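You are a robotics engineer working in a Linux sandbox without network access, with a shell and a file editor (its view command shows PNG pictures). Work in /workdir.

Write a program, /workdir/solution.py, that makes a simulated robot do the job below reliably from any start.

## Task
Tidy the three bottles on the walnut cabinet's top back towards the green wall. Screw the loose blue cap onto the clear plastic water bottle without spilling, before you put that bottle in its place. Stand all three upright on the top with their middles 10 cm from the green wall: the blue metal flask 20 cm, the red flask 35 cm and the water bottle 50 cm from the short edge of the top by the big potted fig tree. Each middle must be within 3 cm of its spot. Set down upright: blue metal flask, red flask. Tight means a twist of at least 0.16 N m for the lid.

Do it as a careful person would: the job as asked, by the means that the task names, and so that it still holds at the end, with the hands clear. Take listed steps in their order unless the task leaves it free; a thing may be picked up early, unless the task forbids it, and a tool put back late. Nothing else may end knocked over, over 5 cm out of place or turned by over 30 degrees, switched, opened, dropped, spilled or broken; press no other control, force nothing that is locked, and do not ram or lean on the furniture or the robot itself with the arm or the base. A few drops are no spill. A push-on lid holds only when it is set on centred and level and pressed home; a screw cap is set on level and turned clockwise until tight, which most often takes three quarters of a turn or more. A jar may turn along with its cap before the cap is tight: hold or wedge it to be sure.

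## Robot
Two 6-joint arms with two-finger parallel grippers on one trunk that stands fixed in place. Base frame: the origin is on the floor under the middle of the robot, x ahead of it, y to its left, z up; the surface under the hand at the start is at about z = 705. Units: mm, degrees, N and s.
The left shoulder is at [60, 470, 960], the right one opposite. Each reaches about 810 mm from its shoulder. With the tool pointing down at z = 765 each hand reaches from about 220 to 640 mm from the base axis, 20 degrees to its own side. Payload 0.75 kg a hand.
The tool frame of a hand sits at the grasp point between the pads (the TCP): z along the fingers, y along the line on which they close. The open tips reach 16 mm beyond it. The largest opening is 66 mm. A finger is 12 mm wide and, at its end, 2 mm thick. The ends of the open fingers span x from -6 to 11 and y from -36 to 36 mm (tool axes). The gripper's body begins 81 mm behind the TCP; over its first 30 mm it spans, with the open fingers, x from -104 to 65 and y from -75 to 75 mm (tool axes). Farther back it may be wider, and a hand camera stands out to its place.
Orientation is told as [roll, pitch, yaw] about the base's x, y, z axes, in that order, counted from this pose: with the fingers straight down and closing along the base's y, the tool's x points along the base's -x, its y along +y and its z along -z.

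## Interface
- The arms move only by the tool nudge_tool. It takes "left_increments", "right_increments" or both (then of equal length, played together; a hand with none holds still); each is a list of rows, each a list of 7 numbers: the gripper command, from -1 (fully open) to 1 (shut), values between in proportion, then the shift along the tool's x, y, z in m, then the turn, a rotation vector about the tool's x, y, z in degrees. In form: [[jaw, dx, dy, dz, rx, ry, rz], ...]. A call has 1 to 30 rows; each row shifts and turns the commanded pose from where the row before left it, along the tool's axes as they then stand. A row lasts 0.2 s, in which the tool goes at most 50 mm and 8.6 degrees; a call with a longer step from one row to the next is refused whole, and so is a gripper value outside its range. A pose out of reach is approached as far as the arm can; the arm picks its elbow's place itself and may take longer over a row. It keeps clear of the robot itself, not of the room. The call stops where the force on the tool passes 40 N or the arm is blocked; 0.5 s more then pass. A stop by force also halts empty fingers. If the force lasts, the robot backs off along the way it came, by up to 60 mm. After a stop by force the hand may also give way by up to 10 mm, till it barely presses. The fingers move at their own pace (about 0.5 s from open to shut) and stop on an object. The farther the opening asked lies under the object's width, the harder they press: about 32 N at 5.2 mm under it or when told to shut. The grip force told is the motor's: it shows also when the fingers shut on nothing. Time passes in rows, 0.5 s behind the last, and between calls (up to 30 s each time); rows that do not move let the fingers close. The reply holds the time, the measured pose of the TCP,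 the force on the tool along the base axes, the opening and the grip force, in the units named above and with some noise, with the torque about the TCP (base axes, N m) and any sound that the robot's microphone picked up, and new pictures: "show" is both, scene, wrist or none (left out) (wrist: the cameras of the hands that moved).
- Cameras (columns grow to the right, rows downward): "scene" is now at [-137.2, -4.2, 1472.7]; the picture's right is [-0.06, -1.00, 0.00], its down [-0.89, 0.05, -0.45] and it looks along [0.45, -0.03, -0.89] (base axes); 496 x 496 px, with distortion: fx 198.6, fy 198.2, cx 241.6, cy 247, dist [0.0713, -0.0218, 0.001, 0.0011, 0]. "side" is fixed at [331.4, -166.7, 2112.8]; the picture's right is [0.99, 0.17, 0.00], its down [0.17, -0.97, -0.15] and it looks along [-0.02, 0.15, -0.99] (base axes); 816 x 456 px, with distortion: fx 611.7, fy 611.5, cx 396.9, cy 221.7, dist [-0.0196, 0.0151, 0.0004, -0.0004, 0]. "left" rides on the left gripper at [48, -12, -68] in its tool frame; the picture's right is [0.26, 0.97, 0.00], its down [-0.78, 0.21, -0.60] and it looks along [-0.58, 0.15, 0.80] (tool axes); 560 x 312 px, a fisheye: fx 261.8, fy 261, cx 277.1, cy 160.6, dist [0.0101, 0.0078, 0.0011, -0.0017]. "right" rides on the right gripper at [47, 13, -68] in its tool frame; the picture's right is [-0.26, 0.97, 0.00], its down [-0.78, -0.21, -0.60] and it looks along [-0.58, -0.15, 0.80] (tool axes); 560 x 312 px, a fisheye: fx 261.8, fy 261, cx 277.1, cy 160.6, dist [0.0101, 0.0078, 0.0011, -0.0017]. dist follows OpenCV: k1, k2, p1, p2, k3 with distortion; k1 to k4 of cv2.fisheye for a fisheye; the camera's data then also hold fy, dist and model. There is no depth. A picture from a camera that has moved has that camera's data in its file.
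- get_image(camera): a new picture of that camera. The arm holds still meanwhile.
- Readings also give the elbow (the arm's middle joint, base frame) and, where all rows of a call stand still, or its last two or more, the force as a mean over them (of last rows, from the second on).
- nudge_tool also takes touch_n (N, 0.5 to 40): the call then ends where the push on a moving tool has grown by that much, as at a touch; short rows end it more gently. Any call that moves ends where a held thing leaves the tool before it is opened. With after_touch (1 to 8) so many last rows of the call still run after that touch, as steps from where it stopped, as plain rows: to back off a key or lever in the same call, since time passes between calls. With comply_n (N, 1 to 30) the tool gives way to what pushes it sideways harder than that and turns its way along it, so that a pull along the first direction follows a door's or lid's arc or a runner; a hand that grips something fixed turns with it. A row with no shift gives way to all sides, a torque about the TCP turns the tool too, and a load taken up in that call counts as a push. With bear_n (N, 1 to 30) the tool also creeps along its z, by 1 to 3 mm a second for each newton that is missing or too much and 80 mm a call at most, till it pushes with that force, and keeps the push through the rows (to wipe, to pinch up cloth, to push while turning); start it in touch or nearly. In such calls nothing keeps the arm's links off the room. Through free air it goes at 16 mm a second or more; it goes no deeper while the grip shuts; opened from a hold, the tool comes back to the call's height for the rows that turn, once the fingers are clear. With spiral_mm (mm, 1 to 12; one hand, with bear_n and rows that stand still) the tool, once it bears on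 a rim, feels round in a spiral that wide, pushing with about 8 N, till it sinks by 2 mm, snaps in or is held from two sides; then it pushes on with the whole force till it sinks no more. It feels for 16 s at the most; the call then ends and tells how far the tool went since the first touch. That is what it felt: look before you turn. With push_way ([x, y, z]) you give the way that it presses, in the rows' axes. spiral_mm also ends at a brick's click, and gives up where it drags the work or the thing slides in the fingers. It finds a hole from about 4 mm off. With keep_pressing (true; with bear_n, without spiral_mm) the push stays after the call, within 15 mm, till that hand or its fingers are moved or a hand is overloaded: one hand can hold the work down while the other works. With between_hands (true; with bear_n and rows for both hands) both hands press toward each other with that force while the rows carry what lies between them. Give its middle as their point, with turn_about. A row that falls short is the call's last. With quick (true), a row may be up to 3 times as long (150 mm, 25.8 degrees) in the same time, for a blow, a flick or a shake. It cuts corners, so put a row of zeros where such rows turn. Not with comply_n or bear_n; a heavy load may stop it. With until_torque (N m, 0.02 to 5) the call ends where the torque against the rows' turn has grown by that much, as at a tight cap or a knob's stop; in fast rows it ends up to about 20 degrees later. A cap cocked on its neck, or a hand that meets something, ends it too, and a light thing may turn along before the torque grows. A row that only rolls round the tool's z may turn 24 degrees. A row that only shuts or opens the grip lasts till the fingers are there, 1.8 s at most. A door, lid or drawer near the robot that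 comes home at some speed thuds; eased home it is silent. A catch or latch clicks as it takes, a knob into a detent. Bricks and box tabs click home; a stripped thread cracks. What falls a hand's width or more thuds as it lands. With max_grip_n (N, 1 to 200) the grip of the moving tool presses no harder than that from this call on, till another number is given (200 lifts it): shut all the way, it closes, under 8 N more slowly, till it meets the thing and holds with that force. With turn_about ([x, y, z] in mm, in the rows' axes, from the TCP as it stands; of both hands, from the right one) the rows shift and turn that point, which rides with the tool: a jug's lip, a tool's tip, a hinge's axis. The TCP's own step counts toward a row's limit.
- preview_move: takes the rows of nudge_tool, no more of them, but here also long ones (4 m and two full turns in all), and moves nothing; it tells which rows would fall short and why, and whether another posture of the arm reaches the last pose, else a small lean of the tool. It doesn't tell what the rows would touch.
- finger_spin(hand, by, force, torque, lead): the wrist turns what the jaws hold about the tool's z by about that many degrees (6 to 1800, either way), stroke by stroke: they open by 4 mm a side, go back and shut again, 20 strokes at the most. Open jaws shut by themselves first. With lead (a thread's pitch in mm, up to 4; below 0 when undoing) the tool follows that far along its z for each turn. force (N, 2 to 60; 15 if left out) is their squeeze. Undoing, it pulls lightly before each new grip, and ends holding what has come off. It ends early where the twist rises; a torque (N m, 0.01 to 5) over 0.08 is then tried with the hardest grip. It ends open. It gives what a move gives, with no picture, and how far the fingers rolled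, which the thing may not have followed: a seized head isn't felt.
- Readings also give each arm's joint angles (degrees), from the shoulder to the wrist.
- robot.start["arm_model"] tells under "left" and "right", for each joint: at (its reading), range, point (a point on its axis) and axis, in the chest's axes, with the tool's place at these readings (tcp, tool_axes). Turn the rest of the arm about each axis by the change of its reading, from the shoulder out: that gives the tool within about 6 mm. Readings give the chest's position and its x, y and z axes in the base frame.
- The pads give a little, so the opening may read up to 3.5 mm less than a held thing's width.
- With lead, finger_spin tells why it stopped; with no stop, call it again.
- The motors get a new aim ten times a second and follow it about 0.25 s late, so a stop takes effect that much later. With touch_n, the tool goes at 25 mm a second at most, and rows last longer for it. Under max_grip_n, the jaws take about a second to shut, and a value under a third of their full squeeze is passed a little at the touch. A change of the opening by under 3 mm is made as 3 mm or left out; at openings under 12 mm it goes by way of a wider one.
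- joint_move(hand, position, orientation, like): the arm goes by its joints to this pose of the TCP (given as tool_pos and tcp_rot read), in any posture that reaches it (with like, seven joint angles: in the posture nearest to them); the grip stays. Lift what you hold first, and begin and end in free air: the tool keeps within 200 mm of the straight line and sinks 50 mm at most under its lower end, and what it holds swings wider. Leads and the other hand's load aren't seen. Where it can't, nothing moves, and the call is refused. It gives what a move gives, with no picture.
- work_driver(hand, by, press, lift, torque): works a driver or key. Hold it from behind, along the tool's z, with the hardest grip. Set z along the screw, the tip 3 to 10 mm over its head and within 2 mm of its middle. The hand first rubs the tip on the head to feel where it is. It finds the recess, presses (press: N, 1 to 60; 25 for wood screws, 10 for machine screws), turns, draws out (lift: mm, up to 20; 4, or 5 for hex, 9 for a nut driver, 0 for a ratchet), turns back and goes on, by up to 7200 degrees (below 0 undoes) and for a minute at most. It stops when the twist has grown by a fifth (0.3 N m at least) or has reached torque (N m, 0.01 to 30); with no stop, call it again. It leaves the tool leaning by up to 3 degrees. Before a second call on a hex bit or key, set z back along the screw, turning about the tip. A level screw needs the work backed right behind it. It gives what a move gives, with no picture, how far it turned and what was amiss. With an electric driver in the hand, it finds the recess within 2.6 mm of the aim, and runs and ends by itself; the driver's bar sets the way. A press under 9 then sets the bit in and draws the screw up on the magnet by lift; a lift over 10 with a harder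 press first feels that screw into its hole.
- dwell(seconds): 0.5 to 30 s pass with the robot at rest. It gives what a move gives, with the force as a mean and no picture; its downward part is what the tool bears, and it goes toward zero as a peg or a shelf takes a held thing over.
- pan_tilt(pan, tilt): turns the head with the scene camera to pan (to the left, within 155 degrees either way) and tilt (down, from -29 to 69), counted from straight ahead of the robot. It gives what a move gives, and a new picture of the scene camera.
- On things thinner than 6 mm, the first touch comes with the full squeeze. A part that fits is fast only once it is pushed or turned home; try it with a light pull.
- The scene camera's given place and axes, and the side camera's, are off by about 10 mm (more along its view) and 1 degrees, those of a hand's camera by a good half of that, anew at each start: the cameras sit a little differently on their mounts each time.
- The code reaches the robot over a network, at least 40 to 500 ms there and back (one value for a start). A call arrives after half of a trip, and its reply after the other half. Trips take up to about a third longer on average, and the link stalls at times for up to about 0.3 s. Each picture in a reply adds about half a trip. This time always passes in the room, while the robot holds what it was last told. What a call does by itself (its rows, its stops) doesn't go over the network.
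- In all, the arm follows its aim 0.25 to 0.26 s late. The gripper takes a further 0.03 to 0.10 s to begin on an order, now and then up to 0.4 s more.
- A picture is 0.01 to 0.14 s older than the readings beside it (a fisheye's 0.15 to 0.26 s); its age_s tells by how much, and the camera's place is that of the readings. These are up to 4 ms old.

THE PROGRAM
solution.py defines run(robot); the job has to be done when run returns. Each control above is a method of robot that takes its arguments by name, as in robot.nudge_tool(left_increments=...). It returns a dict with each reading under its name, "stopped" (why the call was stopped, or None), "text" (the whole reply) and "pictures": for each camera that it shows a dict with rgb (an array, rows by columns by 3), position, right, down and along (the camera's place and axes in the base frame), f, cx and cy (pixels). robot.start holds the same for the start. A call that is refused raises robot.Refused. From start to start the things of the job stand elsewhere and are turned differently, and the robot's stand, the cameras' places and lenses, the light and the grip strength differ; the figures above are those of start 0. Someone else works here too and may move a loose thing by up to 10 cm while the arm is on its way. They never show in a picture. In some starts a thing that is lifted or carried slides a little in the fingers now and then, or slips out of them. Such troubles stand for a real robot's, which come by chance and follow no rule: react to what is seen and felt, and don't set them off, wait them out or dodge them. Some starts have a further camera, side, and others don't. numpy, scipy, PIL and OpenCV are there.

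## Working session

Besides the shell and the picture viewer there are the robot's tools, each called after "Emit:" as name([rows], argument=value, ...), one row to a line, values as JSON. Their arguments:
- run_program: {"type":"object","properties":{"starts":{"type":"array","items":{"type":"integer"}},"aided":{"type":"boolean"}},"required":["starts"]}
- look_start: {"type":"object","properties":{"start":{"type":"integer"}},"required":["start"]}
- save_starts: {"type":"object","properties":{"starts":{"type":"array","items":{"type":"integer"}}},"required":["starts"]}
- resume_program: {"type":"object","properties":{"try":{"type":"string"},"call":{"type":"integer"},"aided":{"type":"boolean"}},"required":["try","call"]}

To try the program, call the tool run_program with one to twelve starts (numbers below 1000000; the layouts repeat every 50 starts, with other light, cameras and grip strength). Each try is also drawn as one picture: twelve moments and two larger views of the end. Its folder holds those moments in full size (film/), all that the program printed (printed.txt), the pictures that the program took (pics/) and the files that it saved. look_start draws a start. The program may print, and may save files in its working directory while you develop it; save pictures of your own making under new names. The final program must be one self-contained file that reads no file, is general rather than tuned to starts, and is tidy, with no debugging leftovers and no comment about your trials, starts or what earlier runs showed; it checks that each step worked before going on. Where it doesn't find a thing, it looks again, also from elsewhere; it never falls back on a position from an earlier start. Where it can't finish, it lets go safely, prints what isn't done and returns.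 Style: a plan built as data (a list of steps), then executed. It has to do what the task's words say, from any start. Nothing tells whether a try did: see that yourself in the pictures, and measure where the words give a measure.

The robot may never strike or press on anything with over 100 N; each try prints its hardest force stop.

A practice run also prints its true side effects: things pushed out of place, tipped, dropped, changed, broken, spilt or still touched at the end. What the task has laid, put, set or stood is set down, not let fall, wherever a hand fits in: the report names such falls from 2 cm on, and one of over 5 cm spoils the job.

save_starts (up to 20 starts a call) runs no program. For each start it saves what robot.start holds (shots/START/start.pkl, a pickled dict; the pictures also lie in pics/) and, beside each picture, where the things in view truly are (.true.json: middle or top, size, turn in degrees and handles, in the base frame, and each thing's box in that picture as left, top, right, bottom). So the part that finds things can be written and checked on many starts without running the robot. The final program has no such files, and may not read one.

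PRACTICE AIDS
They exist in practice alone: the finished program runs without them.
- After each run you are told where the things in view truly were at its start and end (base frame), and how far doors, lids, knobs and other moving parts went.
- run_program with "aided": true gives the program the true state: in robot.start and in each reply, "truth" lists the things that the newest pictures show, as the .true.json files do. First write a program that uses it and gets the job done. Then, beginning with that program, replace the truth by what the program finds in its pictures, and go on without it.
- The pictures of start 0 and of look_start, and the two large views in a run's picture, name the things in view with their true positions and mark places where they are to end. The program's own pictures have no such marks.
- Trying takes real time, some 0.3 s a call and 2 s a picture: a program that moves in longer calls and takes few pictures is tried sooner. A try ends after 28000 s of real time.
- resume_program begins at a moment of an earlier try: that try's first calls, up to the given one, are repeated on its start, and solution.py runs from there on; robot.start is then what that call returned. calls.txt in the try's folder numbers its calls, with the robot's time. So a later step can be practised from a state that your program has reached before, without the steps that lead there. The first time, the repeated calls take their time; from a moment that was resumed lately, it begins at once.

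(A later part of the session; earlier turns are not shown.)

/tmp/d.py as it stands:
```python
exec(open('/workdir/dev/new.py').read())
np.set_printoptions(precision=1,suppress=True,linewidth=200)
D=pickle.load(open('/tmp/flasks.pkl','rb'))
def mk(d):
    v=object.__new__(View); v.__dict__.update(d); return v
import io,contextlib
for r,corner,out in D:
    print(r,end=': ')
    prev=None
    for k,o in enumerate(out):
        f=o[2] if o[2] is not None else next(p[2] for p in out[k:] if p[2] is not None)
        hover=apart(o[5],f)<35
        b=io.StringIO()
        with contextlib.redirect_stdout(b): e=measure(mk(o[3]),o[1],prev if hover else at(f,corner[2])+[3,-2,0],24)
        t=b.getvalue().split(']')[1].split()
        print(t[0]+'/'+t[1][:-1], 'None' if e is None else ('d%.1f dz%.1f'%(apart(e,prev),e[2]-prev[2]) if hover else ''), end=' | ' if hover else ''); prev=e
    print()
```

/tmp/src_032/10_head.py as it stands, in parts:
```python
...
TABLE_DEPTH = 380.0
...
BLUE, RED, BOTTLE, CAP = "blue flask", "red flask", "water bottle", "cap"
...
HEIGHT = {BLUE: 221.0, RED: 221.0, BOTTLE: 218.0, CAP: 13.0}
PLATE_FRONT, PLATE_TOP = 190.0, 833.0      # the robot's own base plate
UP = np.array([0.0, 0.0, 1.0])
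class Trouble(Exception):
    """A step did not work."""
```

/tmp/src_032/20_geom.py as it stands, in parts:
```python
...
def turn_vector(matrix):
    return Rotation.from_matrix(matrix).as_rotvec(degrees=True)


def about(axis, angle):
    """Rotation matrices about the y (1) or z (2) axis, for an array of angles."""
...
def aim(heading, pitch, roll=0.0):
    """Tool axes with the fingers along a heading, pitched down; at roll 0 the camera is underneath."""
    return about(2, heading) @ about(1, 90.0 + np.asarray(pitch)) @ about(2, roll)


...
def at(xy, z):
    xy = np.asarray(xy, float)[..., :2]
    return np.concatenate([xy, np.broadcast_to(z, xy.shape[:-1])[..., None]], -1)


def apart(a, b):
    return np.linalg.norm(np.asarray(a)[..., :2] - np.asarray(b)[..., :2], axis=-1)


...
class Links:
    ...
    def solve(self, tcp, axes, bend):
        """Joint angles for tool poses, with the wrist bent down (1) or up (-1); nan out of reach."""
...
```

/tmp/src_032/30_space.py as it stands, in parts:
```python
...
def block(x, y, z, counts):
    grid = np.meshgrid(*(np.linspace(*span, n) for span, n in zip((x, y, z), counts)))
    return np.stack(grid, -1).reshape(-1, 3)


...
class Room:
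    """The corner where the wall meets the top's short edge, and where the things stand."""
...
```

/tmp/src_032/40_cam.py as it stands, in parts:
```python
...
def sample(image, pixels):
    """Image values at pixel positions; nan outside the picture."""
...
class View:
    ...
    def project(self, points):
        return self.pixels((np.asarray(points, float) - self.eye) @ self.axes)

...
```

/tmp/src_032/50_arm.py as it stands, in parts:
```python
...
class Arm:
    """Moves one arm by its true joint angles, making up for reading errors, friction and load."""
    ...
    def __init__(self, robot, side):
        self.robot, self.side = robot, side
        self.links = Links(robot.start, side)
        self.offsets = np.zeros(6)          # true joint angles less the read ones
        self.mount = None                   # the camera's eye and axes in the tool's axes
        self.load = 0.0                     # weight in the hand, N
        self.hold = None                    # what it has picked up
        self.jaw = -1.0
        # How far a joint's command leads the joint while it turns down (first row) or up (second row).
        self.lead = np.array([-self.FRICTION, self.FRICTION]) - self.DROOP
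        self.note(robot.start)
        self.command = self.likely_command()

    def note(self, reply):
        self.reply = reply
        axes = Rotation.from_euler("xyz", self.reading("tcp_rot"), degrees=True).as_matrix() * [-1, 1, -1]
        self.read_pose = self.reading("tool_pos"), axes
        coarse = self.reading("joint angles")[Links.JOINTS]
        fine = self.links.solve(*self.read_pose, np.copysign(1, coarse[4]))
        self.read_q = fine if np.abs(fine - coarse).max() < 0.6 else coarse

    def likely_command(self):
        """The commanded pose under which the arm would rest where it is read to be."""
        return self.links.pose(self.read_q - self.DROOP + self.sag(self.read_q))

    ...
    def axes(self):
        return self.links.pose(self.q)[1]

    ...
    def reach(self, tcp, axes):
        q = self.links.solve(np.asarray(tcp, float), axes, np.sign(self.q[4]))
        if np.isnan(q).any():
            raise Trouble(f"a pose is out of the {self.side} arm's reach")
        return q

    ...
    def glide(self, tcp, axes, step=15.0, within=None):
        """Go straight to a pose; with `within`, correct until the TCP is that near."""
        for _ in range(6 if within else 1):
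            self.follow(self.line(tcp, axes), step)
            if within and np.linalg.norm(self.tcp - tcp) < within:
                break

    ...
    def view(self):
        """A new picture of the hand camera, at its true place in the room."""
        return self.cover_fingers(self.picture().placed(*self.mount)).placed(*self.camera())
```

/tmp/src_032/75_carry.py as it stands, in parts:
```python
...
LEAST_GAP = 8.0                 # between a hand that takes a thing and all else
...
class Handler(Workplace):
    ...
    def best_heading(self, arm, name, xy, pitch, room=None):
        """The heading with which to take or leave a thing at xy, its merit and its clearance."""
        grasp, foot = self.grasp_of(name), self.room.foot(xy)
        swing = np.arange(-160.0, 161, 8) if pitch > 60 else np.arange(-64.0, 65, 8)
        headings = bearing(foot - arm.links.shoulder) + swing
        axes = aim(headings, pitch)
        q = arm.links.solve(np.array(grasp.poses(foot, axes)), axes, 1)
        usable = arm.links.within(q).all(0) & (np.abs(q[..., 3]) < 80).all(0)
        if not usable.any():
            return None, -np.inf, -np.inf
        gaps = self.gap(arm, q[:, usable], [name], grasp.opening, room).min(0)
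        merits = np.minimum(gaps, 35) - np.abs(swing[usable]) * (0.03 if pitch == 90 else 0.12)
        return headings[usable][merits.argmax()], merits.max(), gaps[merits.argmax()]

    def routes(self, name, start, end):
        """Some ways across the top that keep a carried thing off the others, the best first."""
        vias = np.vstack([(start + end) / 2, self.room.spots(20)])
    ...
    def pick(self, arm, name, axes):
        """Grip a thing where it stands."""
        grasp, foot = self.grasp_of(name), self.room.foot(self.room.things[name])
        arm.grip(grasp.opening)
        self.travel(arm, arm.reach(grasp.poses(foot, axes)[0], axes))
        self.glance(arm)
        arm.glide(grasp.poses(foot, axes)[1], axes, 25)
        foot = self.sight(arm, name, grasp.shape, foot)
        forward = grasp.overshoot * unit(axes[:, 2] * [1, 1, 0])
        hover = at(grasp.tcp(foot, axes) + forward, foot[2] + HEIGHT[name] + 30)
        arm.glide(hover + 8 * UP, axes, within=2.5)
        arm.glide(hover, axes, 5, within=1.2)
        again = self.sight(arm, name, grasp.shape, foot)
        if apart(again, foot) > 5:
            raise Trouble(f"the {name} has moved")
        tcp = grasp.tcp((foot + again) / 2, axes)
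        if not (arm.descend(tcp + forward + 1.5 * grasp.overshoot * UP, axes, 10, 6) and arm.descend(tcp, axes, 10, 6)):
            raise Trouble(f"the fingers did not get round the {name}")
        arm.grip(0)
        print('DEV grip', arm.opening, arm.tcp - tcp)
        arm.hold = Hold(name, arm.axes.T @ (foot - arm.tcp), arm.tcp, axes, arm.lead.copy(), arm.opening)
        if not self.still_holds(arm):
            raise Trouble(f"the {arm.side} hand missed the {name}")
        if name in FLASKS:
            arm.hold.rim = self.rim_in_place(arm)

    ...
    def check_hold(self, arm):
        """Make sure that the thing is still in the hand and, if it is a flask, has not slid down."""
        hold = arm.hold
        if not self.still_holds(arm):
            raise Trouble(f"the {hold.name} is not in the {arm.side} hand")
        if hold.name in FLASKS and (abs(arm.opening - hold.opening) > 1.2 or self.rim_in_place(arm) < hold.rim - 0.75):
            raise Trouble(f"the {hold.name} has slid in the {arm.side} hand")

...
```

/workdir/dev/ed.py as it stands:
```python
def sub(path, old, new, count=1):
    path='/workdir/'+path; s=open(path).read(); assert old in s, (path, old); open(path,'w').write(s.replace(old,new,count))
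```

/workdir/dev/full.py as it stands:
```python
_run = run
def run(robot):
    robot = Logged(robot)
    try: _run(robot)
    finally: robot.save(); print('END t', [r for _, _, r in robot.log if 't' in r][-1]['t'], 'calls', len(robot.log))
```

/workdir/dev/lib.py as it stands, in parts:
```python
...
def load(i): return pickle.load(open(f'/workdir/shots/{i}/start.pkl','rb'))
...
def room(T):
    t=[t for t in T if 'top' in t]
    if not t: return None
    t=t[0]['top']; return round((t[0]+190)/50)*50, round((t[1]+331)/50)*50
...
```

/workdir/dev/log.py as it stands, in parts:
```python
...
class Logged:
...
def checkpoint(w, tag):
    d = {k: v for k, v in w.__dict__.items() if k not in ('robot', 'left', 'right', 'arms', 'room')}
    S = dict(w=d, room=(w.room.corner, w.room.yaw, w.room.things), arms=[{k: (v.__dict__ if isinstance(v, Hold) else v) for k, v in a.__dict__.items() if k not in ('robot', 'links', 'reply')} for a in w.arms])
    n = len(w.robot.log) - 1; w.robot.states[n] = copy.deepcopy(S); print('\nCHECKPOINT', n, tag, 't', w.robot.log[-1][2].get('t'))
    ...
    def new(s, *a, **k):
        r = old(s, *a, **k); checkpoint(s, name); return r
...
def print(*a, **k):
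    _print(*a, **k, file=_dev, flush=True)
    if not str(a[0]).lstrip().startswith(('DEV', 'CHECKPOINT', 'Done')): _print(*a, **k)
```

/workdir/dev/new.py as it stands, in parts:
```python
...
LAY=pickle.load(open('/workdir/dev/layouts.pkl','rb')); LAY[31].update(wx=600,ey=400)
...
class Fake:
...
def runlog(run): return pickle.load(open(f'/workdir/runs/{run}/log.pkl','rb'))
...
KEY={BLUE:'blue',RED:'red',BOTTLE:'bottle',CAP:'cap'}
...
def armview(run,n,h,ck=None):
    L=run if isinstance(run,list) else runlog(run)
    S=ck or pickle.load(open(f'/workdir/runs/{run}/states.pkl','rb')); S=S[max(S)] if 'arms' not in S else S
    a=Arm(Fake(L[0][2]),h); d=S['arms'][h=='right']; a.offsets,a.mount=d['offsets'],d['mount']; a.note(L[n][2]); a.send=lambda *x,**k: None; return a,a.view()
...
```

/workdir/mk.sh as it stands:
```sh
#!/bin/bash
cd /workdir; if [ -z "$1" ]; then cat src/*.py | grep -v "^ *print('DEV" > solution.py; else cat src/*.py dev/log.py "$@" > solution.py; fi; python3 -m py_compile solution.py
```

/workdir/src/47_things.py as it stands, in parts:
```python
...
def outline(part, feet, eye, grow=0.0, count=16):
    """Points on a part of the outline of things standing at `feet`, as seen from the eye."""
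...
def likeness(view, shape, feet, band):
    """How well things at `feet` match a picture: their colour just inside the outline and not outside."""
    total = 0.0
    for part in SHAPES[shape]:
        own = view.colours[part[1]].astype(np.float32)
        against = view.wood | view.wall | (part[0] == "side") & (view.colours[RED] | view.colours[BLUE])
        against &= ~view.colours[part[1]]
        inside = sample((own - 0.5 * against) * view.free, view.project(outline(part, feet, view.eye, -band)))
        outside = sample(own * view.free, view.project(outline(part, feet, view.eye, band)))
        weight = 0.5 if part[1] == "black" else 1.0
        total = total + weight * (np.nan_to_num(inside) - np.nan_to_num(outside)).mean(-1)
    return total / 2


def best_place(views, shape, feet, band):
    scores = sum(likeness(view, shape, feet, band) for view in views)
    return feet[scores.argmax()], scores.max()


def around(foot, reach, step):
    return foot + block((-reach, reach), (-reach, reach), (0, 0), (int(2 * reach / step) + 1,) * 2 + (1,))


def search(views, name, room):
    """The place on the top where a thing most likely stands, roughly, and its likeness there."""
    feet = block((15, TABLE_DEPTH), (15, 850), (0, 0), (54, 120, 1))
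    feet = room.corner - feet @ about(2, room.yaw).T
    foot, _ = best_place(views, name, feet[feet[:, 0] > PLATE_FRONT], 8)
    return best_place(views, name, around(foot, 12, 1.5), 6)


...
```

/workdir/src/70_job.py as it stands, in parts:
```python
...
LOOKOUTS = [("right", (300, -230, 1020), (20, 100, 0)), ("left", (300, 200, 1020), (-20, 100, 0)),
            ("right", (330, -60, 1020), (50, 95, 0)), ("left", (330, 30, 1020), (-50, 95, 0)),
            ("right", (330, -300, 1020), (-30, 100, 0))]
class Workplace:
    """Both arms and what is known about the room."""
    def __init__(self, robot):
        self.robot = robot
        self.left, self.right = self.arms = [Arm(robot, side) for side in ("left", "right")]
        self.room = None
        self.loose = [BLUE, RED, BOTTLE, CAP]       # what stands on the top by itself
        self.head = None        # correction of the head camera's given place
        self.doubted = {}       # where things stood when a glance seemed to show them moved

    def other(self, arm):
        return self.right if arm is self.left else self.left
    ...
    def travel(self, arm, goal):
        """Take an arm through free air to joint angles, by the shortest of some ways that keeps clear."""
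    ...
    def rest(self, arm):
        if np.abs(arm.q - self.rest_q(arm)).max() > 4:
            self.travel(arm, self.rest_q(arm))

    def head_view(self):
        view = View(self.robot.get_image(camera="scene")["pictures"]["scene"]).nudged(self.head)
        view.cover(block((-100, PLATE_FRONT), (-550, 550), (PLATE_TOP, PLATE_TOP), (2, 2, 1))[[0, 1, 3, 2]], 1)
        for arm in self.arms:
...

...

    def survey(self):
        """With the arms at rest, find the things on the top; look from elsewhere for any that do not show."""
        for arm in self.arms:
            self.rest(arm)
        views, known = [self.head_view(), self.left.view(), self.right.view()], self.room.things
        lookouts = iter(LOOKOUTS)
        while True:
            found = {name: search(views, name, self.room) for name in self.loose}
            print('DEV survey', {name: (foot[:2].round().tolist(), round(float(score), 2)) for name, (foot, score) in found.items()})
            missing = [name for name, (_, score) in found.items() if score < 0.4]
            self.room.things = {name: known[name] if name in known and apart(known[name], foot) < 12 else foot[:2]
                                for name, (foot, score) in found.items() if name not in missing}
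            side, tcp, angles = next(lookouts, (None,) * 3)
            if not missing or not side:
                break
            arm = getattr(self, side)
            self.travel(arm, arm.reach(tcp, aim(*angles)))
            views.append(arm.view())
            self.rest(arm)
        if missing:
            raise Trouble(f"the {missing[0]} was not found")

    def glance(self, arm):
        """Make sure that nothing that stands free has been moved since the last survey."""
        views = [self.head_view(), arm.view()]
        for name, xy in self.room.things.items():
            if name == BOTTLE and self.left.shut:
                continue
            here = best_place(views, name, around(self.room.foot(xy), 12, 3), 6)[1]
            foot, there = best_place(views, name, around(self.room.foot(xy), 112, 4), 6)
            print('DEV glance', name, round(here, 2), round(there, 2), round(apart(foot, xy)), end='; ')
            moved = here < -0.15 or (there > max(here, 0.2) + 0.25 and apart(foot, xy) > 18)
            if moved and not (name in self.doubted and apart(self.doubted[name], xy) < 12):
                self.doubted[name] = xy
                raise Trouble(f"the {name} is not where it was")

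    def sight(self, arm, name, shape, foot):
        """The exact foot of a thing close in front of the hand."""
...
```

```bash
cd /workdir; python3 - <<'E'
exec(open('dev/ed.py').read())
sub('src/75_carry.py','''        hover = at(grasp.tcp(foot, axes) + forward, foot[2] + HEIGHT[name] + 30)
        arm.glide(hover + 8 * UP, axes, within=2.5)
        arm.glide(hover, axes, 5, within=1.2)
        again = self.sight(arm, name, grasp.shape, foot)
        if apart(again, foot) > 5:
            raise Trouble(f"the {name} has moved")
        tcp = grasp.tcp((foot + again) / 2, axes)
''','''        for _ in range(3):
            hover = at(grasp.tcp(foot, axes) + forward, foot[2] + HEIGHT[name] + 30)
            arm.glide(hover + 8 * UP, axes, within=2.5)
            arm.glide(hover, axes, 5, within=1.2)
            before, foot = foot, self.sight(arm, name, grasp.shape, foot)
            if apart(before, foot) < 3:
                break
        else:
            raise Trouble(f"the {name} does not keep its place")
        foot = (before + foot) / 2
        tcp = grasp.tcp(foot, axes)
''')
E
cat > /tmp/b2.py <<'E'
exec(open('/workdir/dev/new.py').read())
import re
data=[]
for run in sorted(glob.glob('/workdir/runs/029*')+glob.glob('/workdir/runs/030*')+glob.glob('/workdir/runs/032*')):
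    r=run.split('/')[-1]
    T=open(run+('/dev.txt' if os.path.exists(run+'/dev.txt') else '/printed.txt')).read()
    L=runlog(r); SS=pickle.load(open(run+'/states.pkl','rb'))
    seen=[]
    for n in map(int,re.findall(r'CHECKPOINT (\d+) survey',T)):
        S=SS[n]
        if L[n-2][0]!='get_image': print('lookout',r,n); continue
        th=S['room'][2]
        if any(set(th)==set(o) and max(apart(th[k],o[k]) for k in th)<8 for o in seen): continue
        seen.append(th)
        w=Workplace(Fake(L[0][2])); w.room=Room(*S['room']); w.head=S['w']['head']
        class R:
            def get_image(s,camera): return L[n-2][2]
        w.robot=R()
        for a,d in zip(w.arms,S['arms']): a.offsets,a.mount=d['offsets'],d['mount']; a.note(L[n][2])
        V=[w.head_view(), armview(L,n-1,'left',S)[1], armview(L,n,'right',S)[1]]
        pickle.dump((r,n,S['room'],S['w']['loose'],[v.__dict__ for v in V]),open(f'/tmp/surv/{r}_{n:03d}.pkl','wb'))
    print(r,len(seen))
E
mkdir -p /tmp/surv; python3 /tmp/b2.py; df -h /tmp | tail -1; nproc
```

```text
029_start1 7
029_start2 7
029_start4 5
029_start5 6
029_start6 8
029_start7 7
030_start10 8
030_start11 7
030_start12 7
030_start13 7
030_start8 6
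030_start9 8
032_start14 6
032_start15 1
032_start17 7
032_start18 7
032_start19 7
032_start20 9
032_start21 8
032_start22 9
/dev/vda        252G  7.7G   74G  10% /
2
```

```bash
cd /workdir; cat > /tmp/s1.py <<'E'
exec(open('/workdir/dev/new.py').read())
np.set_printoptions(precision=1,suppress=True,linewidth=200)
def mk(d):
    v=object.__new__(View); v.__dict__.update(d); return v
rows=[]
for f in sorted(glob.glob('/tmp/surv/*.pkl')):
    r,n,rm,loose,V=pickle.load(open(f,'rb')); V=[mk(v) for v in V]; room=Room(*rm)
    for name in loose:
        feet = block((15, TABLE_DEPTH), (15, 850), (0, 0), (54, 120, 1))
        feet = room.corner - feet @ about(2, room.yaw).T; feet=feet[feet[:, 0] > PLATE_FRONT]
        sc=sum(likeness(v,name,feet,8) for v in V)
        foot,s=search(V,name,room)
        far=apart(feet,foot)>45
        second=feet[far][sc[far].argmax()]; f2,s2=best_place(V,name,around(second,12,1.5),6)
        per=[round(float(likeness(v,name,foot[None],6)[0]),2) for v in V]
        rows.append((name,r,n,s,s2,per,foot[:2],f2[:2]))
pickle.dump(rows,open('/tmp/rows.pkl','wb'))
for name in (BLUE,RED,BOTTLE,CAP):
    R=sorted([x for x in rows if x[0]==name],key=lambda x:x[3]-x[4])
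    print(name,len(R),'min score',np.sort([x[3] for x in R])[:12].round(2).tolist(),'max second',np.sort([x[4] for x in R])[-6:].round(2).tolist())
    for x in R[:8]: print('   ',x[1],x[2],round(x[3],2),round(x[4],2),x[5],x[6],x[7])
E
time python3 /tmp/s1.py
```

```text
blue flask 137 min score [1.05, 1.11, 1.11, 1.11, 1.13, 1.15, 1.16, 1.18, 1.22, 1.23, 1.23, 1.25] max second [0.7, 0.71, 0.72, 0.73, 0.74, 0.75]
    032_start20 111 1.11 0.42 [0.7, 0.41, 0.0] [325.2 130.7] [420.7  13.6]
    032_start19 173 1.42 0.68 [0.57, 0.85, 0.0] [401.3 192.5] [472.1  38.7]
    029_start1 208 1.45 0.7 [0.64, 0.8, 0.0] [302.7 265.6] [393.5 167.1]
    032_start20 196 1.11 0.36 [0.63, 0.47, 0.0] [322.2 130.7] [422.2  12.1]
    030_start13 192 1.46 0.71 [0.57, 0.89, 0.0] [370.7 282.4] [442.2  82.5]
    029_start2 242 1.31 0.57 [0.47, 0.85, 0.0] [283.4 364.7] [300.  199.4]
    032_start20 77 1.15 0.39 [0.73, 0.42, 0.0] [323.7 130.7] [422.2  12.1]
    029_start2 82 1.22 0.45 [0.47, 0.75, 0.0] [281.9 366.2] [298.5 199.4]
red flask 137 min score [0.85, 0.87, 0.93, 0.95, 0.96, 0.96, 0.97, 0.98, 0.98, 0.99, 1.04, 1.09] max second [0.79, 0.8, 0.83, 0.85, 0.91, 0.91]
    032_start15 50 0.85 0.79 [0.4, 0.35, 0.1] [385.4 231. ] [280.   54.4]
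    030_start9 216 0.87 0.67 [0.81, 0.06, 0.0] [252.6 154.4] [300.5 262.8]
    030_start9 119 0.98 0.71 [0.83, 0.15, 0.0] [252.6 155.9] [300.5 262.8]
    030_start9 81 0.96 0.67 [0.81, 0.15, 0.0] [252.6 155.9] [300.5 262.3]
    030_start9 46 0.97 0.67 [0.81, 0.15, 0.0] [252.6 155.9] [300.5 262.8]
    030_start8 77 0.95 0.65 [0.65, 0.3, 0.0] [253.3  -4.4] [340.9 251.6]
    030_start8 164 0.98 0.68 [0.71, 0.27, 0.0] [253.3   0.1] [340.8 252.1]
    030_start11 80 1.04 0.72 [0.66, 0.39, 0.0] [300.8 103.7] [416.4 119.3]
water bottle 137 min score [1.03, 1.06, 1.1, 1.12, 1.16, 1.18, 1.21, 1.35, 1.38, 1.43, 1.63, 1.67] max second [0.42, 0.42, 0.44, 0.46, 0.48, 0.65]
    032_start21 77 1.03 0.26 [1.25, -0.23, 0.0] [307.7 -30.3] [267.9 -26. ]
    032_start21 339 1.1 0.26 [0.92, 0.18, 0.0] [301.7 -30.3] [266.9 -26.9]
    032_start21 298 1.06 0.21 [0.79, 0.27, 0.0] [300.2 -31.8] [261.6 -31.4]
    032_start21 207 1.16 0.29 [0.93, 0.24, 0.0] [301.7 -31.8] [268.4 -26.9]
    032_start21 126 1.12 0.21 [0.8, 0.32, 0.0] [300.2 -31.8] [261.6 -31.4]
    029_start4 295 1.18 0.24 [1.22, 0.0, -0.04] [331.3 -58.4] [286.1 -60.9]
    032_start21 253 1.21 0.24 [0.7, 0.52, 0.0] [297.8 -31.7] [261.6 -26.9]
    030_start9 81 1.35 0.15 [1.35, 0.0, 0.0] [320.4   1.7] [284.2   0. ]
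cap 54 min score [0.83, 0.84, 1.17, 1.18, 1.21, 1.22, 1.24, 1.3, 1.31, 1.31, 1.34, 1.36] max second [0.38, 0.38, 0.39, 0.4, 0.4, 0.47]
    029_start2 47 0.83 0.4 [0.83, 0.0, 0.0] [312.1 -53.2] [419.1   8.7]
    029_start7 46 1.22 0.47 [0.26, 0.0, 0.96] [ 294.4 -182.5] [423.8 -31.4]
    029_start6 46 0.84 0.0 [0.84, 0.0, 0.0] [ 305.3 -102.6] [287.8 268.3]
    029_start7 145 1.18 0.32 [0.75, 0.0, 0.44] [ 298.9 -176.5] [361.8 -29.5]
    032_start20 47 1.31 0.4 [0.33, 0.0, 0.98] [ 347.5 -227.3] [ 321.8 -100.8]
    032_start20 111 1.36 0.38 [0.4, 0.0, 0.96] [ 387.8 -273.8] [ 368.4 -119.3]
    029_start2 118 1.41 0.38 [0.46, 0.0, 0.95] [ 328.9 -296.2] [ 385.6 -102.6]
    029_start7 87 1.24 0.2 [0.27, 0.0, 0.97] [ 294.4 -182.5] [415.4 -31.4]
real	3m41.944s
user	3m34.863s
sys	0m2.525s
```

```bash
cd /workdir; python3 - <<'E'
exec(open('dev/ed.py').read())
sub('src/47_things.py','''    """How well things at `feet` match a picture: their colour just inside the outline and not outside."""
    total = 0.0
''','''    """How well things at `feet` match a picture: their colour just inside the outline and not outside.

    A flask's black top counts only where nothing else shows in place of its body.
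    """
    total, belief = 0.0, 1.0
''')
sub('src/47_things.py','''        inside = sample((own - 0.5 * against) * view.free, view.project(outline(part, feet, view.eye, -band)))
        outside = sample(own * view.free, view.project(outline(part, feet, view.eye, band)))
        weight = 0.5 if part[1] == "black" else 1.0
        total = total + weight * (np.nan_to_num(inside) - np.nan_to_num(outside)).mean(-1)
    return total / 2
''','''        inside, outside = (np.nan_to_num(sample(mask * view.free, view.project(outline(part, feet, view.eye, grow)))).mean(-1)
                           for mask, grow in ((own - 0.5 * against, -band), (own, band)))
        if part[1] == "black":
            total = total + 0.5 * belief * (inside - outside)
        else:
            total, belief = total + inside - outside, np.clip(1 + 4 * inside, 0, 1)
    return total / 2
''')
E
time python3 /tmp/s1.py; python3 /tmp/d.py | grep -c None
```

```text
blue flask 137 min score [0.98, 1.11, 1.11, 1.11, 1.13, 1.15, 1.16, 1.18, 1.22, 1.23, 1.23, 1.25] max second [0.41, 0.41, 0.41, 0.42, 0.42, 0.42]
    032_start20 196 1.11 0.25 [0.63, 0.47, 0.0] [322.2 130.7] [284.4 113.1]
    032_start20 111 1.11 0.24 [0.7, 0.41, 0.0] [325.2 130.7] [283.7 113. ]
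    032_start20 47 1.11 0.23 [0.71, 0.4, 0.0] [323.7 130.7] [282.2 111.5]
    032_start20 77 1.15 0.24 [0.73, 0.42, 0.0] [323.7 130.7] [283.7 113. ]
    029_start6 253 1.23 0.32 [0.59, 0.65, 0.0] [295.9 260.8] [270.5 241.7]
    029_start6 46 1.34 0.3 [0.55, 0.78, 0.0] [292.9 256.3] [263.6 237.2]
    032_start21 298 1.25 0.2 [0.25, 0.85, 0.15] [510.8 244.9] [484.1 261.3]
    029_start2 82 1.22 0.17 [0.47, 0.75, 0.0] [281.9 366.2] [256.6 332.6]
red flask 137 min score [0.78, 0.87, 0.93, 0.95, 0.96, 0.96, 0.97, 0.98, 0.98, 0.99, 1.04, 1.09] max second [0.5, 0.55, 0.55, 0.56, 0.65, 0.71]
    032_start15 50 0.78 0.33 [0.76, 0.0, 0.02] [280.   54.4] [240.8  50.9]
    032_start21 77 1.24 0.65 [0.66, 0.58, 0.0] [328.4  72.3] [375.9 310.5]
    029_start2 118 1.1 0.42 [0.72, 0.38, 0.0] [293.2 199.4] [282.  362.2]
    029_start6 253 1.22 0.46 [0.63, 0.59, 0.0] [367.2  85.4] [329.5  82.3]
    030_start9 216 0.87 0.09 [0.81, 0.06, 0.0] [252.6 154.4] [294.5 260.8]
    029_start6 304 1.25 0.45 [0.63, 0.61, 0.0] [367.2  85.4] [329.5  82.3]
    032_start20 236 1.24 0.38 [0.52, 0.49, 0.23] [412.3  17.7] [368.6  14.1]
    030_start9 119 0.98 0.12 [0.83, 0.15, 0.0] [252.6 155.9] [244.1 194.5]
water bottle 137 min score [1.03, 1.06, 1.1, 1.12, 1.16, 1.18, 1.21, 1.35, 1.38, 1.43, 1.63, 1.67] max second [0.42, 0.42, 0.44, 0.46, 0.48, 0.65]
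    032_start21 77 1.03 0.26 [1.25, -0.23, 0.0] [307.7 -30.3] [267.9 -26. ]
    032_start21 339 1.1 0.26 [0.92, 0.18, 0.0] [301.7 -30.3] [266.9 -26.9]
    032_start21 298 1.06 0.21 [0.79, 0.27, 0.0] [300.2 -31.8] [261.6 -31.4]
    032_start21 207 1.16 0.29 [0.93, 0.24, 0.0] [301.7 -31.8] [268.4 -26.9]
    032_start21 126 1.12 0.21 [0.8, 0.32, 0.0] [300.2 -31.8] [261.6 -31.4]
    029_start4 295 1.18 0.24 [1.22, 0.0, -0.04] [331.3 -58.4] [286.1 -60.9]
    032_start21 253 1.21 0.24 [0.7, 0.52, 0.0] [297.8 -31.7] [261.6 -26.9]
    030_start9 81 1.35 0.15 [1.35, 0.0, 0.0] [320.4   1.7] [284.2   0. ]
cap 54 min score [0.83, 0.84, 1.17, 1.18, 1.21, 1.22, 1.24, 1.3, 1.31, 1.31, 1.34, 1.36] max second [0.38, 0.38, 0.39, 0.4, 0.4, 0.47]
    029_start2 47 0.83 0.4 [0.83, 0.0, 0.0] [312.1 -53.2] [419.1   8.7]
    029_start7 46 1.22 0.47 [0.26, 0.0, 0.96] [ 294.4 -182.5] [423.8 -31.4]
    029_start6 46 0.84 0.0 [0.84, 0.0, 0.0] [ 305.3 -102.6] [287.8 268.3]
    029_start7 145 1.18 0.32 [0.75, 0.0, 0.44] [ 298.9 -176.5] [361.8 -29.5]
    032_start20 47 1.31 0.4 [0.33, 0.0, 0.98] [ 347.5 -227.3] [ 321.8 -100.8]
    032_start20 111 1.36 0.38 [0.4, 0.0, 0.96] [ 387.8 -273.8] [ 368.4 -119.3]
    029_start2 118 1.41 0.38 [0.46, 0.0, 0.95] [ 328.9 -296.2] [ 385.6 -102.6]
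    029_start7 87 1.24 0.2 [0.27, 0.0, 0.97] [ 294.4 -182.5] [415.4 -31.4]
0
real	3m40.429s
user	3m33.374s
sys	0m2.441s
```

```bash
cd /workdir; ls runs/032_start20; cat > /tmp/g.py <<'E'
exec(open('/workdir/dev/new.py').read())
import re
print(LAY[20])
for run in sorted(glob.glob('/workdir/runs/02[569]*')+glob.glob('/workdir/runs/030*')+glob.glob('/workdir/runs/032*')):
    r=run.split('/')[-1]; k=int(r.split('start')[1])%50
    if not os.path.exists(run+'/states.pkl'): continue
    SS=pickle.load(open(run+'/states.pkl','rb')); S=SS[min(SS)]; c,yaw,th=S['room']; l=LAY[k]
    off=c[:2]-[l['wx'],l['ey']]
    print(r,{KEY[n]:int(apart(th[n]-off,np.array(l[KEY[n]]))) for n in th})
E
python3 /tmp/g.py
```

```text
calls.txt
dev.txt
film
film.png
log.pkl
pics
printed.txt
solution.py
states.pkl
{'wx': 650, 'ey': 400, 'blue': (326.0, 133.0), 'red': (419.0, 20.0), 'bottle': [307.0, -111.0], 'cap': [350.0, -223.0]}
025_start1 {'blue': 4, 'red': 2, 'bottle': 4, 'cap': 3}
025_start3 {'blue': 6, 'red': 3, 'bottle': 9, 'cap': 6}
026_start1 {'blue': 5, 'red': 4, 'bottle': 4, 'cap': 4}
026_start16 {'blue': 2, 'red': 1, 'bottle': 0, 'cap': 4}
026_start24 {'blue': 4, 'red': 1, 'bottle': 7, 'cap': 6}
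029_start1 {'blue': 3, 'red': 3, 'bottle': 4, 'cap': 3}
029_start2 {'blue': 3, 'red': 1, 'bottle': 5, 'cap': 7}
029_start4 {'blue': 1, 'red': 2, 'bottle': 3, 'cap': 3}
029_start5 {'blue': 2, 'red': 4, 'bottle': 4, 'cap': 2}
029_start6 {'blue': 5, 'red': 1, 'bottle': 2, 'cap': 4}
029_start7 {'blue': 2, 'red': 3, 'bottle': 8, 'cap': 3}
030_start10 {'blue': 2, 'red': 3, 'bottle': 9, 'cap': 8}
030_start11 {'blue': 1, 'red': 2, 'bottle': 2, 'cap': 0}
030_start12 {'blue': 2, 'red': 2, 'bottle': 1, 'cap': 1}
030_start13 {'blue': 5, 'red': 4, 'bottle': 4, 'cap': 5}
030_start8 {'blue': 4, 'red': 5, 'bottle': 4, 'cap': 5}
030_start9 {'blue': 4, 'red': 1, 'bottle': 5, 'cap': 3}
032_start14 {'blue': 9, 'red': 4, 'bottle': 5, 'cap': 8}
032_start15 {'blue': 4, 'red': 203, 'bottle': 8, 'cap': 7}
032_start17 {'blue': 4, 'red': 0, 'bottle': 2, 'cap': 1}
032_start18 {'blue': 3, 'red': 1, 'bottle': 0, 'cap': 0}
032_start19 {'blue': 4, 'red': 3, 'bottle': 3, 'cap': 4}
032_start20 {'blue': 5, 'red': 5, 'bottle': 5, 'cap': 4}
032_start21 {'blue': 5, 'red': 9, 'bottle': 6, 'cap': 4}
032_start22 {'blue': 3, 'red': 8, 'bottle': 4, 'cap': 0}
```

```bash
cd /workdir; cat > /tmp/g.py <<'E'
exec(open('/workdir/dev/new.py').read())
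import re
for run in sorted(glob.glob('/workdir/runs/029*')+glob.glob('/workdir/runs/030*')+glob.glob('/workdir/runs/032*')):
    r=run.split('/')[-1]
    T=open(run+('/dev.txt' if os.path.exists(run+'/dev.txt') else '/printed.txt')).read()
    prev=None; touched=set(); out=[]
    for l in T.splitlines():
        for m in re.finditer(r'DEV sight #\d+ (\w+(?: \w+)?) \[(.*?)\]',l):
            if m[1] not in touched and prev and m[1] in prev:
                d=apart(np.array(m[2].split(),float),np.array(prev[m[1]][0]))
                if d>12: out.append(('sight',m[1],int(d)))
            touched.add(m[1])
        if 'DEV survey' in l:
            cur=eval(l[l.index('DEV survey')+11:])
            if prev:
                for n in cur:
                    if n not in touched and apart(np.array(cur[n][0]),np.array(prev[n][0]))>12: out.append((n,int(apart(np.array(cur[n][0]),np.array(prev[n][0])))))
            prev=cur; touched=set()
    print(r,out)
E
python3 /tmp/g.py; grep -n -A12 "mark #207" runs/032_start19/dev.txt | cut -c1-200;  grep -n -A9 "mark #226\|mark #326" runs/032_start20/dev.txt | cut -c1-200; grep -n -A9 "mark #405" runs/032_start22/dev.txt | cut -c1-200
```

```text
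029_start1 []
029_start2 []
029_start4 []
029_start5 []
029_start6 []
029_start7 []
030_start10 [('sight', 'water bottle', 13)]
030_start11 []
030_start12 []
030_start13 []
030_start8 []
030_start9 []
032_start14 []
032_start15 []
032_start17 []
032_start18 []
032_start19 []
032_start20 []
032_start21 []
032_start22 []
```

```bash
cd /workdir; for r in 19 20 22; do grep -B5 -A4 "has slid" runs/032_start$r/dev.txt | cut -c1-170; echo ======; done
```

```text
DEV mark #196 1.0; DEV lifted [-0.7  1.1  0. ] 61.7
DEV mark #200 0.9; DEV leg [-0.1  0.7  1.1] 61.7 [-5.2  4.2 -3.9]
DEV mark #202 1.0; DEV leg [ 0.9 -2.6  1.7] 61.7 [ 2.4 -2.1 -0.7]
DEV mark #204 1.0; DEV leg [-0.7  0.8 -0.5] 61.5 [-2.3  3.6 -2.8]
DEV mark #206 1.0; DEV leg [ 0.3 -0.2 -0.3] 60.5 [ 0.8 -0.2 -2.8]
Trouble: the blue flask has slid in the left hand.
DEV trouble at #207 4 ['attempt', 'stand', 'move', 'check_hold']
DEV   set -2.0 [ 2.6 -2.2  1.9] [ 3.9 -4.  -2. ]
DEV   set -7.0 [ 2.8 -2.   2. ] [-0.1 -0.1  4.4]
DEV survey {'blue flask': ([497.0, 165.0], 2.11), 'red flask': ([472.0, 39.0], 1.8), 'water bottle': ([365.0, -138.0], 2.84)}
======
DEV   down [329.7 123.9 882.9] [-0.3 -0.3 -0.7] [ 2.8 -3.4 -3.4]
DEV grip 61.4 [-0.4 -0.3 -0.6]
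DEV mark #219 0.6; DEV lifted [ 1.1 -1.2  1.5] 61.4
DEV mark #223 0.6; DEV leg [ 0.4 -2.   1. ] 61.4 [ 1.9 -3.2 -2.1]
DEV mark #225 0.6; DEV leg [-0.1 -0.8  1.2] 59.7 [-1.  -0.1 -3. ]
Trouble: the blue flask has slid in the left hand.
DEV trouble at #226 4 ['attempt', 'stand', 'move', 'check_hold']
DEV   set -2.0 [ 1.4 -1.   1.9] [-4.2  5.  -4.3]
DEV   set -7.0 [ 4.9 -3.1  2.1] [ 0.   0.8 -0.5]
DEV survey {'blue flask': ([379.0, 137.0], 1.59), 'red flask': ([418.0, 14.0], 1.42), 'water bottle': ([346.0, -136.0], 1.89)}
--
DEV mark #317 0.8; DEV leg [-0.8 -1.   0.8] 62.3 [-1.1 -0.7 -3.4]
DEV mark #319 0.7; DEV leg [ 0.3 -0.2  0.1] 62.3 [ 2.  -3.9 -3.5]
DEV mark #321 0.6; DEV leg [ 0.1  1.7 -1.3] 62.3 [-7.2  9.5 -4.8]
DEV mark #323 0.7; DEV leg [0.6 0.6 1.2] 62.3 [-0.6  0.1 -3.2]
DEV mark #325 0.7; DEV leg [ 1.1 -0.3  1.3] 60.8 [ 7.4 -8.1 -1. ]
Trouble: the red flask has slid in the left hand.
DEV trouble at #326 4 ['attempt', 'stand', 'move', 'check_hold']
DEV   set -2.0 [ 1.9 -2.5  3. ] [ 2.2 -1.2 -1.9]
DEV   set -7.0 [ 1.7 -2.   3. ] [ 0.3 -2.6  0.7]
DEV survey {'blue flask': ([556.0, 183.0], 1.46), 'red flask': ([541.0, 33.0], 1.76), 'water bottle': ([347.0, -136.0], 1.9)}
======
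DEV   down [373.3 170.1 889.4] [-0.9  0.1 -1.1] [ 4.  -4.5 -3.2]
DEV   down [371.  172.7 883.4] [ 0.9 -0.3  0.4] [ 0.1  0.2 -3.5]
DEV grip 61.2 [1.1 0.3 0.5]
DEV mark #401 1.0; DEV lifted [ 0.5 -1.5  1.9] 61.2
DEV mark #404 0.9; DEV leg [ 2.5 -0.4  5.3] 63.1 [ 3.3 -3.4 -0.3]
Trouble: the red flask has slid in the left hand.
DEV trouble at #405 4 ['attempt', 'stand', 'move', 'check_hold']
DEV   set -2.0 [ 8.2 -6.5 18.6] [ 5.  -3.5  9.3]
DEV survey {'blue flask': ([511.0, 151.0], 1.72), 'red flask': ([386.0, 147.0], 1.58), 'water bottle': ([362.0, -53.0], 2.5)}

======
```

```bash
cd /workdir; cat > /tmp/g.py <<'E'
import re,glob,os
for run in sorted(glob.glob('/workdir/runs/02[69]*')+glob.glob('/workdir/runs/030*')+glob.glob('/workdir/runs/032*')):
    r=run.split('/')[-1]
    T=open(run+('/dev.txt' if os.path.exists(run+'/dev.txt') else '/printed.txt')).read()
    for blk in T.split('DEV grip ')[1:]:
        o=[float(blk.split()[0])]+[float(x) for x in re.findall(r'DEV (?:lifted|leg) \[.*?\] ([\d.]+)',blk)]
        sets=re.findall(r'DEV   set \S+ \[(.*?)\]',blk)
        if o[0]>50 and (max(o)-min(o)>0.7 or 'slid' in blk): print(r,o,'slid' if 'slid' in blk else '', 'set z',sets[-1].split()[2] if sets else None)
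E
python3 /tmp/g.py
```

```text
026_start1 [62.4, 62.4] slid set z 15.
029_start1 [62.1, 62.1, 62.1, 62.1, 61.1, 61.1, 61.1]  set z 3.9
029_start4 [62.2, 63.4] slid set z 20.6
029_start4 [61.3, 63.1] slid set z 21.9
029_start4 [60.9] slid set z 0.
029_start4 [61.0] slid set z -0.6
029_start4 [60.6] slid set z 0.
029_start4 [60.6] slid set z -0.4
029_start4 [61.0] slid set z 0.
029_start4 [60.9] slid set z 0.1
030_start13 [61.2, 61.2, 62.6] slid set z 20.4
030_start9 [61.8, 61.8, 60.7, 60.7, 60.7, 60.7, 60.7, 60.7]  set z 1.7
030_start9 [61.6, 61.6, 63.6] slid set z 22.
032_start19 [61.7, 61.7, 61.7, 61.7, 61.5, 60.5] slid set z 2.
032_start20 [61.4, 61.4, 61.4, 59.7] slid set z 2.1
032_start20 [62.3, 62.3, 62.3, 62.3, 62.3, 62.3, 60.8] slid set z 3.
032_start22 [61.2, 61.2, 63.1] slid set z 18.6
```

```bash
cd /workdir; cat > /tmp/a.py <<'E'
exec(open('/workdir/dev/new.py').read())
np.set_printoptions(precision=2,suppress=True,linewidth=200)
L=runlog('032_start15'); SS=pickle.load(open('/workdir/runs/032_start15/states.pkl','rb'))
a=Arm(Fake(L[0][2]),'left')
for n in sorted(SS):
    a.note(L[n][2]); d=SS[n]['arms'][0]
    print(n, a.read_q, 'cmd-read', a.links.solve(*d['command'],1)-a.read_q, 'lead',d['lead'].mean(0))
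for n in range(50,165):
    if L[n][2].get('stopped'): print(n,L[n][2]['stopped'], L[n][2]['left_tool_pos'], L[n][2]['left_force'], L[n+1][2]['left_tool_pos'])
E
python3 /tmp/a.py
```

```text
50 [  3.52 -37.91 117.31   8.16  94.   -55.25] cmd-read [-0.05  0.05 -0.5   0.19  0.2  -0.25] lead [ 0.   -0.9  -0.3   0.   -0.05  0.  ]
61 [  3.79 -38.11 117.04   9.39  92.66 -58.81] cmd-read [ 0.26  0.32 -0.44 -0.02  0.09  0.23] lead [ 0.   -1.08 -0.4   0.05 -0.15  0.08]
78 [  4.21 -38.1  117.06   9.31  92.51 -58.6 ] cmd-read [-0.16  0.29 -0.41  0.12  0.21 -0.05] lead [ 0.   -1.09 -0.36  0.11 -0.18  0.01]
95 [  4.24 -38.17 117.06   9.2   92.61 -58.47] cmd-read [-0.19  0.44 -0.56  0.2   0.18 -0.03] lead [ 0.   -1.02 -0.51  0.09 -0.11  0.16]
112 [  4.15 -38.43 117.14   9.22  92.64 -58.34] cmd-read [-0.1   0.64 -0.62  0.2   0.19 -0.11] lead [ 0.   -1.07 -0.5   0.11 -0.08  0.22]
129 [  4.32 -38.37 116.98   9.18  92.66 -58.35] cmd-read [-0.27  0.63 -0.47  0.25  0.12 -0.14] lead [ 0.   -1.03 -0.51  0.1  -0.12  0.17]
146 [  4.27 -38.5  117.18   9.2   92.65 -58.21] cmd-read [-0.22  0.68 -0.63  0.07  0.14 -0.09] lead [ 0.   -1.11 -0.46 -0.04 -0.1   0.36]
163 [  3.61 -38.44 117.24   9.24  92.73 -58.69] cmd-read [ 0.45  0.67 -0.74  0.07  0.11  0.37] lead [ 0.   -1.05 -0.5  -0.01 -0.06  0.35]
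55 stopped in row 8 (left hand): the force on the tool passed its limit at 40 N (the readings are from after the stop); the commanded pose is now the measured one [336.2, -55.5, 1000.2] [0.1, -0.6, 2.0] [335.6, -55.5, 1019.1]
```

```bash
cd /workdir; python3 - <<'E'
exec(open('dev/ed.py').read())
sub('src/50_arm.py','''                self.command = self.likely_command()
                raise''','''                self.command = self.read_pose if self.reply["stopped"] else self.likely_command()
                raise''')
sub('src/75_carry.py','abs(arm.opening - hold.opening) > 1.2','arm.opening > hold.opening + 1.2')
s=open('src/70_job.py').read()
i=s.index('    def survey('); j=s.index('    def glance(')
s=s[:i]+'''    def survey(self):
        """With the arms at rest, find the things on the top; look from elsewhere while any shows poorly."""
        for arm in self.arms:
            self.rest(arm)
        views, known = [self.head_view(), self.left.view(), self.right.view()], self.room.things
        for side, tcp, angles in LOOKOUTS + [(None, None, None)]:
            found = {name: search(views, name, self.room) for name in self.loose}
            print('DEV survey', {name: (foot[:2].round().tolist(), round(float(score), 2)) for name, (foot, score) in found.items()})
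            scores = {name: 0.0 if any(apart(foot, other) < 35 and better > score for other, better in found.values())
                      else score for name, (foot, score) in found.items()}
            self.room.things = {name: known[name] if name in known and apart(known[name], foot) < 12 else foot[:2]
                                for name, (foot, _) in found.items() if scores[name] > 0.5}
            worst = min(scores, key=scores.get)
            if scores[worst] > 0.8 or not side:
                break
            arm = getattr(self, side)
            self.travel(arm, arm.reach(tcp, aim(*angles)))
            views.append(arm.view())
            self.rest(arm)
        if worst not in self.room.things:
            raise Trouble(f"the {worst} was not found")

'''+s[j:]
open('src/70_job.py','w').write(s)
sub('src/70_job.py','''        self.doubted = {}       # where things stood when a glance seemed to show them moved
''','''        self.doubted = {}       # where things stood when a glance seemed to show them moved
        self.missed = []        # thing, arm and tool axes of the grips that failed
''')
sub('src/75_carry.py','''        merits = np.minimum(gaps, 35) - np.abs(swing[usable]) * (0.03 if pitch == 90 else 0.12)
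''','''        merits = np.minimum(gaps, 35) - np.abs(swing[usable]) * (0.03 if pitch == 90 else 0.12)
        for tried in (tried for *who, tried in self.missed if who == [name, arm]):
            merits -= 0.6 * np.maximum(25 - np.linalg.norm(turn_vector(tried.T @ axes[usable]), axis=1), 0)
        merits[gaps <= LEAST_GAP] -= 100
''')
sub('src/75_carry.py','''        self.glance(arm)
        arm.glide(grasp.poses''','''        self.glance(arm)
        self.missed.append((name, arm, axes))
        arm.glide(grasp.poses''')
sub('src/75_carry.py','''            raise Trouble(f"the {arm.side} hand missed the {name}")
''','''            raise Trouble(f"the {arm.side} hand missed the {name}")
        self.missed.pop()
''')
sub('dev/log.py',"if k not in ('robot', 'left', 'right', 'arms', 'room')}","if k not in ('robot', 'left', 'right', 'arms', 'room', 'missed')}")
E
cat dev/plansim.py | head -60
```

```text
exec(open('/workdir/dev/new.py').read())
import time, io, contextlib, sys
def mk(i,cls=Arranger):
    l=LAY[i]; w=cls(Fake(load(0))); w.room=Room(np.array([l['wx'],l['ey'],705.]),0,{n:np.array(l[k],float)[:2] for n,k in KEY.items()})
    for a in w.arms: a.read_q=w.rest_q(a)
    return w
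def sim(w):
    out=[]
    def mv(c): out.append('%s>%s(%s%d)'%(KEY[c.name],c.feet[-1,:2].round().astype(int).tolist(),c.arm.side[0],round(np.degrees(np.arcsin(-c.axes[0][2,2]))))); w.room.things[c.name]=c.feet[-1,:2]
    w.move=mv; w.survey=lambda:None
    try:
        st=w.make_room(); out.append('CAP h%d g%d c%d'%(st.heading,w.room.clearance(*st.hand,but=[BOTTLE]),w.cap_gap(w.room.things[CAP],st.xy,st.hand))); w.loose.remove(CAP); del w.room.things[CAP]
        for n in (BLUE,RED,BOTTLE):
            for k in range(4):
                c=w.next_for_placing(n)
                if c.name==n: out.append(KEY[n]+'(%s%d)'%(c.arm.side[0],round(np.degrees(np.arcsin(-c.axes[0][2,2]))))); w.room.things[n]=c.feet[-1,:2]; break
                mv(c)
    except Trouble as e: out.append('TROUBLE '+str(e))
    return ' '.join(out)
if __name__=='__main__':
  for i in map(int,sys.argv[1:]) if sys.argv[1:] else range(40):
    t=time.time()
    with contextlib.redirect_stdout(io.StringIO()): o=sim(mk(i))
    print(i,'%.0fs'%(time.time()-t),o,flush=True)
```

```bash
cd /workdir; ./mk.sh dev/full.py; (timeout 3000 python3 dev/plansim.py > /tmp/plansim.txt 2>&1 &)
```

```text
(no output)
```

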